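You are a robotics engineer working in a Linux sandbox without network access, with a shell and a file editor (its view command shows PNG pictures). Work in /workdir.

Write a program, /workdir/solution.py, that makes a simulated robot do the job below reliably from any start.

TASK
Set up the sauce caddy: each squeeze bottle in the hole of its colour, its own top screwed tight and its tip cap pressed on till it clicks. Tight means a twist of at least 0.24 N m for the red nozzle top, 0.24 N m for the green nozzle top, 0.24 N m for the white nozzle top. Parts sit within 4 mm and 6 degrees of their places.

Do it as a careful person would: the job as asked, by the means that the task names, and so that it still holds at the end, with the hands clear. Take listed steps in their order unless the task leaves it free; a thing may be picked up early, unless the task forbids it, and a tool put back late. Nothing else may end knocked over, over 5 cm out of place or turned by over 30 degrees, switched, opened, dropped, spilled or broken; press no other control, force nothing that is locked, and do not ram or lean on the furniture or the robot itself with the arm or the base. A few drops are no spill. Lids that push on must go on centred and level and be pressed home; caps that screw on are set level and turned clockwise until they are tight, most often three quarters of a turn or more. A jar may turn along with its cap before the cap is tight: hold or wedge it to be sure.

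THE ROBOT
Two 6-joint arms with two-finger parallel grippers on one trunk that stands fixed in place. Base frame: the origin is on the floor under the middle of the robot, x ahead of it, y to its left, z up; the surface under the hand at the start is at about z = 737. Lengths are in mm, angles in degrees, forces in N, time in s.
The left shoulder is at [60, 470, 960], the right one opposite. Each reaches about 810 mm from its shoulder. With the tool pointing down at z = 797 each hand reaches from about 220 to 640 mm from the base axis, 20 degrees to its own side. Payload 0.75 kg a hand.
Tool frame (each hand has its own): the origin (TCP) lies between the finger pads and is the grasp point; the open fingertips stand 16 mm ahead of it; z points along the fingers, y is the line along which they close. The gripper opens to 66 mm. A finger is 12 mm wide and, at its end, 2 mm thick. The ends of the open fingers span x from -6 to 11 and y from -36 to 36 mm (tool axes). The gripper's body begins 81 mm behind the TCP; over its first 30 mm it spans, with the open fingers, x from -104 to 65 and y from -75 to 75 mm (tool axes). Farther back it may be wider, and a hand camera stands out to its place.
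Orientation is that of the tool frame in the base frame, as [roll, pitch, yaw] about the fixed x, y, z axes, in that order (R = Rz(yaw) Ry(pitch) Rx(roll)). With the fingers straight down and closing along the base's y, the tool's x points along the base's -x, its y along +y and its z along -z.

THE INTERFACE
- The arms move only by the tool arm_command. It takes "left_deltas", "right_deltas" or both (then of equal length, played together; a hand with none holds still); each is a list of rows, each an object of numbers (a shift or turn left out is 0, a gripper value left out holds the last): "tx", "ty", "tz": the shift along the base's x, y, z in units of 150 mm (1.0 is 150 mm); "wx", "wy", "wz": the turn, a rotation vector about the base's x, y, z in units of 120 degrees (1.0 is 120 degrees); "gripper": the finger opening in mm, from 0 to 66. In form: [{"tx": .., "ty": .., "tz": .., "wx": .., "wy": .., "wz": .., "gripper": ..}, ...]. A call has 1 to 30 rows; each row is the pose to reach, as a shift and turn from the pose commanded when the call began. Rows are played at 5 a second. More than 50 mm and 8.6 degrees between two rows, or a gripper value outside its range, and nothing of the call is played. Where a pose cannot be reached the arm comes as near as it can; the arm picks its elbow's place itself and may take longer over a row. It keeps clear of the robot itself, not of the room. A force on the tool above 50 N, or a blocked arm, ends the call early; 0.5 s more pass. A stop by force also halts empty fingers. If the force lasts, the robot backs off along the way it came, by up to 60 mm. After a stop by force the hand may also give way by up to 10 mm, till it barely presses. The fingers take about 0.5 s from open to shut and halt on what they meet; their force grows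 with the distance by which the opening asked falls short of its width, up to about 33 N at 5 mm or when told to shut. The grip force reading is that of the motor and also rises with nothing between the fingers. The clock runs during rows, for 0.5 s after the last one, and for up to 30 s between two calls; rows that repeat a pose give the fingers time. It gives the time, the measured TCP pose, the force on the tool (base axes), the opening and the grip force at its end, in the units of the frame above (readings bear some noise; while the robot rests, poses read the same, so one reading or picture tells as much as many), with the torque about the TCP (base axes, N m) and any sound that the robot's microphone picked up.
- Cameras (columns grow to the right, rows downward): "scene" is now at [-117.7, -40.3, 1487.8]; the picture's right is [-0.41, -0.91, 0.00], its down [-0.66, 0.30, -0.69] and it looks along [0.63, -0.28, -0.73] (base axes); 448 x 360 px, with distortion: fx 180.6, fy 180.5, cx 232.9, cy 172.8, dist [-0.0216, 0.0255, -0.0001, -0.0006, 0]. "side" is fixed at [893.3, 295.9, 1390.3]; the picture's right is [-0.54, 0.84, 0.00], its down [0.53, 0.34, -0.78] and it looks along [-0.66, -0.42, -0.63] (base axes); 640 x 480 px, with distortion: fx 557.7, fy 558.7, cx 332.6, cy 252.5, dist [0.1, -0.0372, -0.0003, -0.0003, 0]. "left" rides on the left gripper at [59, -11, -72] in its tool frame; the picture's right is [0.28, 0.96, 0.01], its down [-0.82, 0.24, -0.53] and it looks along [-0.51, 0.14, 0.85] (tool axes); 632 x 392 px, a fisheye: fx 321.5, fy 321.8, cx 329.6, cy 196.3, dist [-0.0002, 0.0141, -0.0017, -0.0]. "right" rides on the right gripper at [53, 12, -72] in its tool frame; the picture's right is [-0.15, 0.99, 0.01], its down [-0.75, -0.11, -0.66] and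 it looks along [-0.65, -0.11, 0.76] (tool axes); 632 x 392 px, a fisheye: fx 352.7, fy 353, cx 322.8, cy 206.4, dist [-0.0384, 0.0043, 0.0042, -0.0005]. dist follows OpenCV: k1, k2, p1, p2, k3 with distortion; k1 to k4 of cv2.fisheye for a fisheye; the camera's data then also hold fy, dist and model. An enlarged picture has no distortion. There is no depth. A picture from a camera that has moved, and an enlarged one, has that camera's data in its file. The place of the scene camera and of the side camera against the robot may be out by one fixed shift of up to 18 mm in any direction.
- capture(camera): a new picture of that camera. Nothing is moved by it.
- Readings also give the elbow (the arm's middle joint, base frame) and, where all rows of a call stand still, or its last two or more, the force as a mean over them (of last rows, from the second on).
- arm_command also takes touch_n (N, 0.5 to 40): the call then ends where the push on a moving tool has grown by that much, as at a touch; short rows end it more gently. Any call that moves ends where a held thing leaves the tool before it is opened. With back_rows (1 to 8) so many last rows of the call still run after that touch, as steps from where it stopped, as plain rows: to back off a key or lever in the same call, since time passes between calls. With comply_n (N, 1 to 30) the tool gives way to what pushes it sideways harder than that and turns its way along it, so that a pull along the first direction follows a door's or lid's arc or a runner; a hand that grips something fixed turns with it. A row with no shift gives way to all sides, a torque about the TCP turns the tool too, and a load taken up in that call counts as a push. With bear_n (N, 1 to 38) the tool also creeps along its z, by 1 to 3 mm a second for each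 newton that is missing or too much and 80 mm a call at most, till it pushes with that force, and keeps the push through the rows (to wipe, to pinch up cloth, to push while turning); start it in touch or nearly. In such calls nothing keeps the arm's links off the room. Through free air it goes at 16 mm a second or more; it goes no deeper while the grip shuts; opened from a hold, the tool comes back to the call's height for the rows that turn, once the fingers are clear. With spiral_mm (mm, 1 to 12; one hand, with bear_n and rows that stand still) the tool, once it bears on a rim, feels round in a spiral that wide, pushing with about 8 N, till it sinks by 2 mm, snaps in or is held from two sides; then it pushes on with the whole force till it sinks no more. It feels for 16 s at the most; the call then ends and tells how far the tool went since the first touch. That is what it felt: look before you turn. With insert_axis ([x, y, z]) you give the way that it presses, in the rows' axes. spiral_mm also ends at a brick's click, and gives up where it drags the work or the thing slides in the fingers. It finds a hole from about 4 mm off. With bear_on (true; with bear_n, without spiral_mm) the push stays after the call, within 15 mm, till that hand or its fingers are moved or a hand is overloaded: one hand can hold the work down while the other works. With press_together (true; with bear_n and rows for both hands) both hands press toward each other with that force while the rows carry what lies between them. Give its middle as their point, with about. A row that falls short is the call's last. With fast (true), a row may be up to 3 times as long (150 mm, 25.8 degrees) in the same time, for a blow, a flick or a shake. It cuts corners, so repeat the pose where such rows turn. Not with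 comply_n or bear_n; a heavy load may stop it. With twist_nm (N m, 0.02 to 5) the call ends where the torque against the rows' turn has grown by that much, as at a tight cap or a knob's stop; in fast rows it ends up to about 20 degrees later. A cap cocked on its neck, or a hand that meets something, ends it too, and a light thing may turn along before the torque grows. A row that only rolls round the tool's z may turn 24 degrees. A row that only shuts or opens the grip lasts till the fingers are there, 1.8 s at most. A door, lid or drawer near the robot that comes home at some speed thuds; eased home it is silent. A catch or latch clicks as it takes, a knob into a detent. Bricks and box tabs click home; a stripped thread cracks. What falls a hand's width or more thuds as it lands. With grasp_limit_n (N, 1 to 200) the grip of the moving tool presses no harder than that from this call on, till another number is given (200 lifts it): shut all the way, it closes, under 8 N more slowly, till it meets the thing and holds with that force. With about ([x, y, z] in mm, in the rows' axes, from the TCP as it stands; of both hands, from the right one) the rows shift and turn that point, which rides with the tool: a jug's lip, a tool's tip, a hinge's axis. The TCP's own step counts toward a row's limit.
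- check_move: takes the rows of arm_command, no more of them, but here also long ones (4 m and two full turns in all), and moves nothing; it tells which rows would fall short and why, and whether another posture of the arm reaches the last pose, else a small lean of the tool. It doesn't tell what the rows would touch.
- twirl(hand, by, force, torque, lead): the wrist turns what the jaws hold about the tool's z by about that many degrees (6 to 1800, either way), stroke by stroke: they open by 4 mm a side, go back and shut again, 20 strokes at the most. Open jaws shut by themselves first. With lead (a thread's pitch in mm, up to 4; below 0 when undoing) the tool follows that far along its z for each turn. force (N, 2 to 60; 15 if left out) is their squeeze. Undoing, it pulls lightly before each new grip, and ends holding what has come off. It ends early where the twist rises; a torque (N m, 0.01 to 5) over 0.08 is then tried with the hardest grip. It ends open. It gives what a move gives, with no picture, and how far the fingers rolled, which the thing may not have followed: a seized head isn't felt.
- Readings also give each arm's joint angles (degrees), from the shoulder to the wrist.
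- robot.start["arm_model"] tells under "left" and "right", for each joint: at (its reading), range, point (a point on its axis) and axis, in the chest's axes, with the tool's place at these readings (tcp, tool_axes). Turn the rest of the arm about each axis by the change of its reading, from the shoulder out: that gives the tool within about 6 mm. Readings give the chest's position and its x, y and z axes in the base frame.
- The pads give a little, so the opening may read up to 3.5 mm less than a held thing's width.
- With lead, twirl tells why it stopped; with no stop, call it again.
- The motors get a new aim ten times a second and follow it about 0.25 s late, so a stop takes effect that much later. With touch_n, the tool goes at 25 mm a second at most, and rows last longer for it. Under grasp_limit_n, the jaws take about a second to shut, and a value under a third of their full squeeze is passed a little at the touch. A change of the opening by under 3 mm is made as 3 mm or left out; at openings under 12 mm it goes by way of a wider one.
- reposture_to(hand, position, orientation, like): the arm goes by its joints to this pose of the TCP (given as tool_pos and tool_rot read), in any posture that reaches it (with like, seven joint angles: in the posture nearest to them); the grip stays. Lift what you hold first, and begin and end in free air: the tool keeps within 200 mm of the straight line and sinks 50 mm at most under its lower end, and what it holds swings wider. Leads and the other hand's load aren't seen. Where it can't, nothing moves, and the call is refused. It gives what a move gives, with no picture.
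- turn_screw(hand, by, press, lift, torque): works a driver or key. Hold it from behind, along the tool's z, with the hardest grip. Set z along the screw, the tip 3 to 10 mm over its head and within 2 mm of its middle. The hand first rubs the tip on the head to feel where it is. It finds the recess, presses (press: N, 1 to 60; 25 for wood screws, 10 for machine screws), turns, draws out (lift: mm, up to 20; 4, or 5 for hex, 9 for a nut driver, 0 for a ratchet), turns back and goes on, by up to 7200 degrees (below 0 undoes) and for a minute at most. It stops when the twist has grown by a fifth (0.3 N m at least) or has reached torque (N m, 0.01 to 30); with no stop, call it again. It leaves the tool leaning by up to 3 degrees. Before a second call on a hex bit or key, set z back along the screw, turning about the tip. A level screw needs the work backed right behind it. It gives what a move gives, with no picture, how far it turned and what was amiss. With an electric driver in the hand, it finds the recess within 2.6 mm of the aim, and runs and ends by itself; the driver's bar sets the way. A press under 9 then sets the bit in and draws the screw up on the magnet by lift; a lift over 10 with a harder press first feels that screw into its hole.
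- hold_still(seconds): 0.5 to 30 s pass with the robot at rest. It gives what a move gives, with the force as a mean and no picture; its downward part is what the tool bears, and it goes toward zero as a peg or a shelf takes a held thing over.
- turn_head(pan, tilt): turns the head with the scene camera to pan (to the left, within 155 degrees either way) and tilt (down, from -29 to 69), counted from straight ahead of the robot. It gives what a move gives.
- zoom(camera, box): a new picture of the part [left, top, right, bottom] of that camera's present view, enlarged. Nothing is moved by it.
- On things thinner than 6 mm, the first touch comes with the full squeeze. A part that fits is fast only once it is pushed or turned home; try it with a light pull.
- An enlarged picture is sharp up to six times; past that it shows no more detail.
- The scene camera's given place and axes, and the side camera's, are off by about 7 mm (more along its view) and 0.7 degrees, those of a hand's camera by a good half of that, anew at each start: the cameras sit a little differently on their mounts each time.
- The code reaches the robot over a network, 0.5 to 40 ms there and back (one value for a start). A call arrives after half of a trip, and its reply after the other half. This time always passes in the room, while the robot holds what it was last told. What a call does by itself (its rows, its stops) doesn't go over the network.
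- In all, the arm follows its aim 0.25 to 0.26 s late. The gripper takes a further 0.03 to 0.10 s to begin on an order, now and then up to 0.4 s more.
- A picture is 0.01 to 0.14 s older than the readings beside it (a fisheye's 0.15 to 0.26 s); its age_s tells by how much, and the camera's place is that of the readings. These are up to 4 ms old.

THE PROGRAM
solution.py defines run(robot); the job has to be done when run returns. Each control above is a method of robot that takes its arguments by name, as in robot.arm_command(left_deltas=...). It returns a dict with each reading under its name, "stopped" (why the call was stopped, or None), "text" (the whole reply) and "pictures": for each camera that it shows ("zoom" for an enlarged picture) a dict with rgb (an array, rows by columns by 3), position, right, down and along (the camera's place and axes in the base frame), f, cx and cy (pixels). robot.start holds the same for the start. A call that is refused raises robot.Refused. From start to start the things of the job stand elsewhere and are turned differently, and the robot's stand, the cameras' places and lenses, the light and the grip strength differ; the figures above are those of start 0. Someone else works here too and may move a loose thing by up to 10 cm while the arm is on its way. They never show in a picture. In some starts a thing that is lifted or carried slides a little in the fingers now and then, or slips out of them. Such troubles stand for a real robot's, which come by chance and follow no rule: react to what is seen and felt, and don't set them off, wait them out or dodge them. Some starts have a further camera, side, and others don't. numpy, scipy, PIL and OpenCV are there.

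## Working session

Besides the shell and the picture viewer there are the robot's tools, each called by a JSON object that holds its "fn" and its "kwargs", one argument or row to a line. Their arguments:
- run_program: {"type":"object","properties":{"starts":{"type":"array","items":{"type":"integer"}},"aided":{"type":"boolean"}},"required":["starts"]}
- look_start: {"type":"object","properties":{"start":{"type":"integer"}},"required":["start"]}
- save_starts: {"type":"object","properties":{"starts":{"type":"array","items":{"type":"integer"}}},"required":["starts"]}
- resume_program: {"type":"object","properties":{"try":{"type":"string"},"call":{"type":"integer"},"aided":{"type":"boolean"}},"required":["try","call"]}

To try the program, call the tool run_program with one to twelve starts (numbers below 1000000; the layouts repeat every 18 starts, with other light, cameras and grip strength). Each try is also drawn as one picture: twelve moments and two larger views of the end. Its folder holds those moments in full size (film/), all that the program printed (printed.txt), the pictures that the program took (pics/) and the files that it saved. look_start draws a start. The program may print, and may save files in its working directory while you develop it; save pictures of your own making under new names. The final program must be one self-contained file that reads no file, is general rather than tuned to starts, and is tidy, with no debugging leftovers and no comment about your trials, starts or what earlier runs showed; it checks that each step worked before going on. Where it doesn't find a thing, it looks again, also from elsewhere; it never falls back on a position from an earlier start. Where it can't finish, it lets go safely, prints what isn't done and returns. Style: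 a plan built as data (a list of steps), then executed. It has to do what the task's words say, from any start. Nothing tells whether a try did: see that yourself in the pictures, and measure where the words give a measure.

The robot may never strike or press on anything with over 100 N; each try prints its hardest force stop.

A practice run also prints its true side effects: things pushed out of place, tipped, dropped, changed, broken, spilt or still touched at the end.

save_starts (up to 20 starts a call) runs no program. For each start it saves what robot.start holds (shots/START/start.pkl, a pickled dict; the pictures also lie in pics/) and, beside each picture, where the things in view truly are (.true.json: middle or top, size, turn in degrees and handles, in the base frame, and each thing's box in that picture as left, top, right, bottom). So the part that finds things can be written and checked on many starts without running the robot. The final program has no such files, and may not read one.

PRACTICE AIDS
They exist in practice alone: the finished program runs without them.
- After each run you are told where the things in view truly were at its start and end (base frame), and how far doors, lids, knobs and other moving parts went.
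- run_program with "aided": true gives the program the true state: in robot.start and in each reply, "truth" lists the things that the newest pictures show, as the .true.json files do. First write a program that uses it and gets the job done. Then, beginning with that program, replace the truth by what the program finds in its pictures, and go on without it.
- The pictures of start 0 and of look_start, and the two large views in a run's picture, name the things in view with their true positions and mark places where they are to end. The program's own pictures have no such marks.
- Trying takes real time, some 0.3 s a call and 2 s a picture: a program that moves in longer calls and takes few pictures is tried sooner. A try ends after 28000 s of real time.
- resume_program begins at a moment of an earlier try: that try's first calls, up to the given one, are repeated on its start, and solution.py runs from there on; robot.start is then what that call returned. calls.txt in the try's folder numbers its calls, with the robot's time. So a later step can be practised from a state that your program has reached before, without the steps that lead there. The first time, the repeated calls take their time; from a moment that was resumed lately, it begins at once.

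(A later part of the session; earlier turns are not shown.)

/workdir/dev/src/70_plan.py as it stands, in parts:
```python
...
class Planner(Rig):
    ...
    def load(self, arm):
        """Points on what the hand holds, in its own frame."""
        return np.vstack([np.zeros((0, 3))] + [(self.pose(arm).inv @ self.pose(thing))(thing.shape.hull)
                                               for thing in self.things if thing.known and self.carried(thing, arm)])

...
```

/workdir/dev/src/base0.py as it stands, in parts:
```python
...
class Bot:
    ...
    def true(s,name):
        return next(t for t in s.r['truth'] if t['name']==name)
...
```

```bash
cd /workdir; for f in e9 e10 e11 e12 e13 e14; do echo "## $f"; cat dev/$f.py; done; cat dev/lay2.py
```

```text
## e9
def roll(rig,arm,deg,step=15,**kw):
    z=arm.tool(arm.aim).axis; n=int(math.ceil(abs(deg)/step)); before=arm.q[5]
    r=rig.command(arm,[np.r_[0,0,0,z*deg*min((i+1)/n,1)] for i in range(n+1)],**kw)
    if r['stopped']: arm.lead=arm.softness(arm.q)[0]
    return r,arm.q[5]-before
def run(robot):
    rig,T=setup(robot); L,Rr=rig.arms; calibrate(rig,T); bot,top,cap=[T['red',k] for k in('bottle','top','cap')]
    z0=rig.pose(bot).p[2]; W=np.array([335,-70,z0])
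    pick(rig,Rr,top,pointing(heading(rig.pose(top).p-Rr.shoulder),0),[0,0,18],62,15,60,0)
    rig.glide(Rr,rig.pose(Rr)+[0,0,60],step=15); rig.sight(Rr,top); inhand(rig,top); err(rig,top,'lifted'); rig.park(Rr)
    R=pointing(heading(rig.pose(bot).p-L.shoulder),40)
    pick(rig,L,bot,R,[0,0,95],66,15,70); rig.sight(L,bot); inhand(rig,bot)
    rig.glide(L,rig.pose(L)+[0,0,90],step=15); P=tool_for(rig,bot,W+[0,0,90]); P=P.turned(rz(heading(W-L.shoulder)-heading(P.axis)),W)
    rig.travel(L,L.nearest(P,rig.posture(L))); rig.sight(L,bot); inhand(rig,bot); err(rig,bot,'carried')
    rig.glide(L,tool_for(rig,bot,W+[0,0,8]),step=15); rig.glide(L,tool_for(rig,bot,W-[0,0,3]),step=4); show(rig,L,'down'); rig.hand_over(bot,None,1,1); rig.relax(L,66); rig.glide(L,rig.pose(L)+(-70*rig.pose(L).axis),step=15)
    rig.place(bot,Pose(rig.pose(bot).p),2,2,.5); rig.sight(L,bot); err(rig,bot,'placed')
    R=pointing(heading(W-L.shoulder),78)
    pick(rig,L,bot,R,[0,0,75],66,20,70); rig.sight(L,bot); inhand(rig,bot); err(rig,bot,'held')
    neck=lambda h:rig.pose(bot)([0,0,132+h])
    az=heading(W-Rr.shoulder); q=rig.options(Rr,Pose(neck(80),pointing(az,0)))[0][0]; q[5]=-60; rig.travel(Rr,q); rig.sight(Rr,bot); rig.sight(Rr,top); inhand(rig,top); err(rig,bot,'above')
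    rig.glide(Rr,tool_for(rig,top,neck(8),rig.pose(bot).axis),step=12); rig.sight(Rr,bot); rig.sight(Rr,top)
    rel=lambda:(rig.pose(bot).inv@rig.pose(top))
    rig.settle(Rr,tool_for(rig,top,neck(3),rig.pose(bot).axis),.6,2,1); LOG('rel',rel().p,rel().axis.round(3)); dump(rig,T)
    for h in(-4,-8):
        rig.settle(Rr,tool_for(rig,top,neck(h),rig.pose(bot).axis),.6,1.5,1,tries=1); LOG('h',h,'rel',rel().p,rel().axis.round(3)); show(rig,Rr)
    for k in range(9):
        r,d=roll(rig,Rr,120,twist_nm=.3); show(rig,Rr,'rolled %.0f'%d); err(rig,top); err(rig,bot)
        if k==0: rig.hand_over(top,bot,1,1)
        rig.relax(Rr,60); roll(rig,Rr,-60-Rr.q[5],22); rig.unsettle(bot,1,1); rig.unsettle(top,1,1); rig.sight(Rr,top); rig.sight(Rr,bot); LOG('rel',rel().p,rel().axis.round(3))
        if k>=8: break
        P=rig.pose(top); G=Pose(P([0,0,17]),swing(rig.pose(Rr).axis,-Z)@rig.pose(Rr).R); rig.settle(Rr,G,.5,1.5,.8); rig.relax(Rr); rig.grip(Rr,0,grasp_limit_n=30); dump(rig,T)
## e10
def roll(rig,arm,deg,step=15,wait=1,**kw):
    z=arm.tool(arm.aim).axis; n=int(math.ceil(abs(deg)/step)); before=arm.q[5]
    r=rig.command(arm,[np.r_[0,0,0,z*deg*min((i+1)/n,1)] for i in range(n+wait)],**kw)
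    if r['stopped']: arm.lead=arm.softness(arm.q)[0]
    return r,arm.q[5]-before
def run(robot):
    rig,T=restore(robot); L,Rr=rig.arms; bot,top,cap=[T['red',k] for k in('bottle','top','cap')]
    def st(tag,r):
        t=rig.robot.truth; a,b=t['red nozzle top'],t['red squeeze bottle']
        LOG(tag,'q5 %.1f'%Rr.q[5],'Tz',r['right_torque'][2],'F',r['right_force'],'L',r['left_torque'][2],r['left_grip_width'],r['left_grip_force'],'top',a['yaw'],'bot',b['yaw'],b['centre'],b['tilt'],'rel',wrap(a['yaw']-b['yaw']),[k for k in r if 'mean' in k or 'sound' in k])
    st('a',roll(rig,Rr,30,wait=3)[0])
    for k in range(14): st('s',roll(rig,Rr,3,wait=3)[0])
    st('hold',rig.call('hold_still',seconds=1))
    st('hard',rig.grip(L,0,grasp_limit_n=200))
    for k in range(8): st('h',roll(rig,Rr,3,wait=3)[0])
    for k in range(10): st('back',roll(rig,Rr,-2,wait=3)[0])
## e11
def run(robot):
    rig,T=restore(robot); L,Rr=rig.arms; bot,top,cap=[T['red',k] for k in('bottle','top','cap')]
    rig.grip(L,0,grasp_limit_n=200); roll(rig,Rr,45)
    for k in range(9):
        r=roll(rig,Rr,3,wait=2)[0]; LOG(r['right_torque'][2],r['left_torque'][2])
        if r['right_torque'][2]-r['left_torque'][2]>.85: break
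    rig.grip(Rr,60); rig.relax(Rr); rig.glide(Rr,rig.pose(Rr)+[0,0,50],step=15)
    rig.glide(L,rig.pose(L)+[0,0,-8]); rig.unsettle(bot,3,2); rig.unsettle(top,2,1); rig.sight(Rr,top); rig.sight(Rr,bot); err(rig,top); err(rig,bot); LOG('rel',rig.belief[top].p)
    rig.grip(Rr,30); c=rig.pose(cap)(CAP.middle); az=heading(c-Rr.shoulder)
    rig.travel(Rr,rig.options(Rr,Pose(c+[0,0,50],pointing(az,0)))[0][0])
    rig.belief.put(cap,rig.pose(cap),[3,3,2,3,3,3]); rig.unsettle(cap,.5,20)
    P=rig.pose(cap); v=rig.picture(Rr,c,25); rig.mask_fingers(v)
    f=locate(v,CAP,'red',P,np.diag([9,9,4,25,25,100]),(),[rz(a) for a in range(0,360,15)]); LOG('cap',f.score,f.pose.axis)
    rig.belief.put(cap,f.pose,[3,3,2,2,2,2]); rig.unsettle(cap,.5,3); rig.sight(Rr,cap); err(rig,cap)
    a=heading(rig.pose(cap).axis); R=pointing(a+180,0)   # camera on the dome side
    G=lambda:Pose(rig.pose(cap)([0,0,10.5])-R@[3.2,0,10],R)
    rig.travel(Rr,rig.options(Rr,G()+[0,0,35])[0][0]); rig.sight(Rr,cap); err(rig,cap); R=pointing(heading(rig.pose(cap).axis)+180,0)
    rig.glide(Rr,G()+[0,0,3]); rig.settle(Rr,G(),1,1,2); rig.relax(Rr); rig.grip(Rr,0,grasp_limit_n=25); show(rig,Rr,'closed'); rig.hand_over(cap,Rr,1.5,4)
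    rig.glide(Rr,rig.pose(Rr)+[0,0,60],step=15); rig.sight(Rr,cap); inhand(rig,cap)
    tip=lambda h:rig.pose(top)([0,0,47+h])
    def goal(h,azim):
        P=tool_for(rig,cap,tip(h),rig.pose(top).axis); return P.turned(turn(rig.pose(top).axis*wrap(azim-heading(P.axis))),tip(h))
    az=heading(tip(0)-Rr.shoulder); dump(rig,T); b=rig.choose(Rr,[(abs(d)/10,[goal(30,az+d),goal(0,az+d)]) for d in range(-90,91,10)],rig.obstacles(Rr,[bot]),14,10); az=heading(Rr.tool(b[1][0]).axis); rig.travel(Rr,b[1][0]); LOG(Rr.q); rig.sight(Rr,top); rig.sight(Rr,cap); inhand(rig,cap); err(rig,top); err(rig,cap)
    rel=lambda:(rig.pose(top).inv@rig.pose(cap))
    rig.glide(Rr,goal(5,az)); rig.sight(Rr,top); rig.sight(Rr,cap); snap(rig,tip(0),40,'hover'); LOG('rel',rel().p,rel().axis.round(3))
    rig.settle(Rr,goal(2,az),.5,1.5,2,Z,rig.belief[cap].p,8); LOG('rel',rel().p,rel().axis.round(3)); err(rig,top); err(rig,cap); snap(rig,tip(0),40,'near'); dump(rig,T)
    q=rig.posture(Rr)
    for k in range(8):
        P0=rig.pose(Rr); rig.follow(Rr,[rig.posture(Rr)+[0,.45,0,0,0,0]]); LOG('rel',rel().p,rel().axis.round(3)); show(rig,Rr); snap(rig,tip(0),40,'down%d'%k); err(rig,top); err(rig,cap)
    rig.unsettle(cap,1,2); rig.sight(Rr,cap); rig.sight(Rr,top); LOG('rel',rel().p,rel().axis.round(3)); dump(rig,T)
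## e12
def run(robot):
    rig,T=restore(robot); L,Rr=rig.arms; bot,top,cap=[T['red',k] for k in('bottle','top','cap')]
    rel=lambda:(rig.pose(top).inv@rig.pose(cap))
    rig.hand_over(cap,top,1,2); rig.relax(Rr); rig.grip(Rr,35); rig.glide(Rr,rig.pose(Rr)+(-25*rig.pose(Rr).axis+[0,0,10]),step=12)
    rig.unsettle(bot,1,1); rig.sight(Rr,top); rig.sight(Rr,cap); LOG('rel',rel().p,rel().axis.round(3))
    az=heading(rig.pose(top).p-Rr.shoulder); R=pointing(az,0); head=lambda:rig.pose(cap)([0,0,17.3])
    G=lambda h:Pose(head()+[0,0,h]-R@[3.6,0,16],R)
    rig.travel(Rr,rig.options(Rr,G(25))[0][0]); rig.sight(Rr,top); rig.sight(Rr,cap); rig.glide(Rr,G(6)); rig.sight(Rr,cap); rig.grip(Rr,2)
    rig.settle(Rr,G(2),1,1.5,1.5); show(rig,Rr,'above'); err(rig,cap); err(rig,top); dump(rig,T)
    rig.glide(Rr,G(-2)); show(rig,Rr,'touch'); q=Rr.q; aim=Rr.aim; last=aim; P0=rig.pose(Rr)
    for F in(4,8,12,16,20,24,28,32):
        new=aim+Rr.strain(q,-F*Z); r=rig.command(Rr,[Rr.tool(last).gap(Rr.tool(new))]*2); last=new
        LOG('F',F,P0.gap(rig.pose(Rr)),r['right_force'],r['left_force']); err(rig,cap); err(rig,top)
    rig.command(Rr,[Rr.tool(last).gap(Rr.tool(aim))*s for s in(.5,1,1)]); Rr.lead=np.zeros(6); rig.glide(Rr,rig.pose(Rr)+[0,0,15]); rig.grip(Rr,50)
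    rig.unsettle(bot,1,1); rig.unsettle(cap,2,2); rig.sight(Rr,top); rig.sight(Rr,cap); LOG('rel',rel().p,rel().axis.round(3)); dump(rig,T)
## e13
def run(robot):
    rig,T=restore(robot); rig.__class__=Handler; L,Rr=rig.arms; bot,top,cap=[T['red',k] for k in('bottle','top','cap')]; cad=T['caddy']
    rig.park(Rr); rig.hand_over(bot,None); rig.relax(L,66); rig.glide(L,backed(rig.pose(L),70),step=15); rig.find_again(L,bot)
    hole=lambda:rig.pose(cad)@Pose(CADDY.HOLES[0]); seat=lambda:hole()@Pose([0,0,-45]); ways=[]
    for arm in rig.arms:
        so=rig.obstacles(arm,[bot,*rig.arms])
        for c,hold in rig.holds(bot):
            a=rig.reach_for(arm,bot,hold,solids=so); b=a and rig.bring_to(arm,bot,hold,seat(),45,so,near=a[1][1])
            if b: ways.append((c+a[0]+b[0],arm,a[1],hold)); LOG(arm.side,'h%.0f tilt %.0f x%.1f'%(hold.p[2],angle(hold.axis,-Z),hold.R[2,0]),c,'%.0f %.0f'%(a[0],b[0]),a[1][1].round(),b[1][1].round())
    _,arm,row,hold=min(ways,key=lambda w:w[0]); rig.park(L if arm is Rr else Rr)
    rig.take(arm,bot,row); rig.glide(arm,rig.pose(arm)+25*Z,step=12); rig.find_again(arm,bot,1,2); inhand(rig,bot)
    b=rig.bring_to(arm,bot,rig.belief[bot].inv,seat(),45,rig.obstacles(arm),near=rig.posture(arm)); rig.travel(arm,b[1][0])
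    rig.find_again(arm,bot,.5,1); rig.find_again(arm,cad,1,.3); err(rig,bot); snap(rig,hole().p+30*Z,110,'over')
    rig.glide(arm,rig.carrying(bot,hole()([0,0,6]),hole().axis)); rig.sight(arm,bot); rig.sight(arm,cad); err(rig,bot); dump(rig,T,arm)
    rel=lambda:(hole().inv@rig.pose(bot))
    for off in([0,0],[1.5,0],[0,1.5],[-1.5,0],[0,-1.5],[2.5,0],[0,2.5]):
        G=lambda h:rig.carrying(bot,hole()([*off,h]),hole().axis)
        rig.settle(arm,G(3),.5,1.5,1,Z,rig.belief[bot].p); a=rel().p; rig.glide(arm,G(-7),step=3); LOG('off',off,a,'->',rel().p,rel().axis.round(3)); show(rig,arm); err(rig,bot)
        rig.glide(arm,G(8),step=4); rig.unsettle(bot,.3,1); rig.sight(arm,bot)
## e14
def run(robot):
    rig,T,arm=restore(robot); bot=T['red','bottle']
    def watch(tag,n=5):
        q0=arm.q.copy()
        for k in range(n): rig.call('hold_still',seconds=.5); LOG('   ',(arm.q-q0).round(2))
    LOG('still'); watch('still')
    rig.glide(arm,rig.pose(arm)+10*Z); LOG('up'); watch('up')
    for step in([0,0,0,0,0,1],[0,0,0,0,0,-1],[0,0,0,1,0,0],[0,0,0,0,.6,0],[0,.3,0,0,0,0],[0,-.3,0,0,0,0],[0,0,0,0,0,0],[0,0,0,0,0,0]):
        q=arm.q.copy(); rig.follow(arm,[rig.posture(arm)+step]*2); LOG('step',step,(arm.q-q).round(2)); watch('',3)
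exec(open('dev/util.py').read())
import json
ims=[]
for s in range(18):
    th={}
    for f in glob.glob(f'shots/{s}/pics/*.true.json'):
        for t in json.load(open(f))['things']:
            if 'size' in t: th[t['name']]=t
            elif s==0: print(t)
    k=.36; im=np.full((int(760*k),int(1300*k),3),255,np.uint8); P=lambda p:(int((650-p[1])*k),int((780-p[0])*k))
    for sg in(1,-1):
        for r in(560,): cv2.circle(im,P((60,470*sg)),int(r*k),(200,200,200),1)
    for n,t in sorted(th.items(),key=lambda x:-x[1]['size'][0]):
        col={'red':(0,0,255),'green':(0,160,0),'white':(255,120,0)}.get(n.split()[0],(90,90,90)); c=np.array(t['centre']); R=rz(t['yaw'])
        if 'bottle' in n or 'top' in n: cv2.circle(im,P(c),int(t['size'][0]/2*k),col,-1 if 'bottle' in n else 1)
        elif 'cap' in n and 'caddy' not in n: cv2.line(im,P(c+R@[12,0,0]),P(c-R@[12,0,0]),col,3)
        else:
            cv2.polylines(im,[np.array([P(c+R@(np.array([a,b,0])*t['size']/2)) for a,b in((1,1),(1,-1),(-1,-1),(-1,1))])],True,col,1)
            if 'wooden' in n:
                for h,cc in zip(CADDY.HOLES,((0,0,255),(0,160,0),(255,120,0))): cv2.circle(im,P(c+R@h),4,cc,1)
    ims.append(label(im,str(s)))
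sheet(ims,3,468)
```

View /workdir/start0/pics/000_side.png

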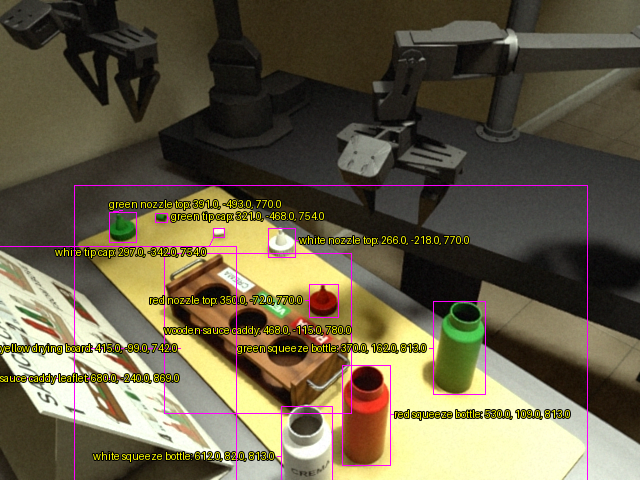

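```bash
cd /workdir; python3 dev/lay2.py; python3 - <<'E'
import json,glob
for f in sorted(glob.glob('/workdir/shots/0/pics/*.true.json'))[:1]:
    d=json.load(open(f))
    for t in d['things']: print(t)
E
```

```text
{'name': 'wooden sauce caddy', 'centre': [468.0, -115.0, 780.0], 'size': [334.0, 104.0, 66.0], 'yaw': -99.0, 'tilt': 0, 'foot_top_z': [747.0, 813.0], 'box': [19, 35, 297, 268]}
{'name': 'red squeeze bottle', 'centre': [530.0, 109.0, 813.0], 'size': [54.0, 54.0, 132.0], 'yaw': -104.0, 'tilt': 0, 'foot_top_z': [747.0, 879.0], 'box': [302, 226, 360, 343]}
{'name': 'green squeeze bottle', 'centre': [370.0, 162.0, 813.0], 'size': [54.0, 54.0, 132.0], 'yaw': -96.0, 'tilt': 0, 'foot_top_z': [747.0, 879.0], 'box': [403, 115, 499, 234]}
{'name': 'white squeeze bottle', 'centre': [612.0, 82.0, 813.0], 'size': [54.0, 54.0, 132.0], 'yaw': 138.0, 'tilt': 0, 'foot_top_z': [747.0, 879.0], 'box': [260, 267, 313, 375]}
{'name': 'red nozzle top', 'centre': [350.0, -72.0, 770.0], 'size': [46.0, 46.0, 47.0], 'yaw': -143.0, 'tilt': 0, 'foot_top_z': [747.0, 794.0], 'box': [181, 27, 236, 82]}
{'name': 'red tip cap', 'centre': [408.0, -294.0, 754.0], 'size': [14.0, 14.0, 19.0], 'yaw': 54.0, 'tilt': 90, 'foot_top_z': [747.0, 761.0], 'box': [35, 62, 54, 80]}
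{'name': 'green nozzle top', 'centre': [391.0, -493.0, 770.0], 'size': [46.0, 46.0, 47.0], 'yaw': -129.0, 'tilt': 0, 'foot_top_z': [747.0, 794.0]}
{'name': 'green tip cap', 'centre': [321.0, -468.0, 754.0], 'size': [14.0, 14.0, 19.0], 'yaw': 103.0, 'tilt': 90, 'foot_top_z': [747.0, 761.0]}
{'name': 'white nozzle top', 'centre': [266.0, -218.0, 770.0], 'size': [46.0, 46.0, 47.0], 'yaw': 95.0, 'tilt': 0, 'foot_top_z': [747.0, 794.0], 'box': [59, -81, 137, -7]}
{'name': 'white tip cap', 'centre': [297.0, -342.0, 754.0], 'size': [14.0, 14.0, 19.0], 'yaw': 141.0, 'tilt': 90, 'foot_top_z': [747.0, 761.0], 'box': [13, -35, 37, -5]}
{'name': 'yellow drying board', 'centre': [415.0, -99.0, 742.0], 'size': [840.0, 300.0, 10.0], 'yaw': -104.0, 'tilt': 0, 'foot_top_z': [737.0, 747.0], 'box': [-38, -162, 532, 309]}
{'name': 'sauce caddy leaflet', 'centre': [680.0, -240.0, 869.0], 'size': [420.0, 193.0, 265.0], 'yaw': -104.0, 'tilt': 0, 'foot_top_z': [737.0, 1002.0], 'box': [-40, 116, 253, 487]}
```

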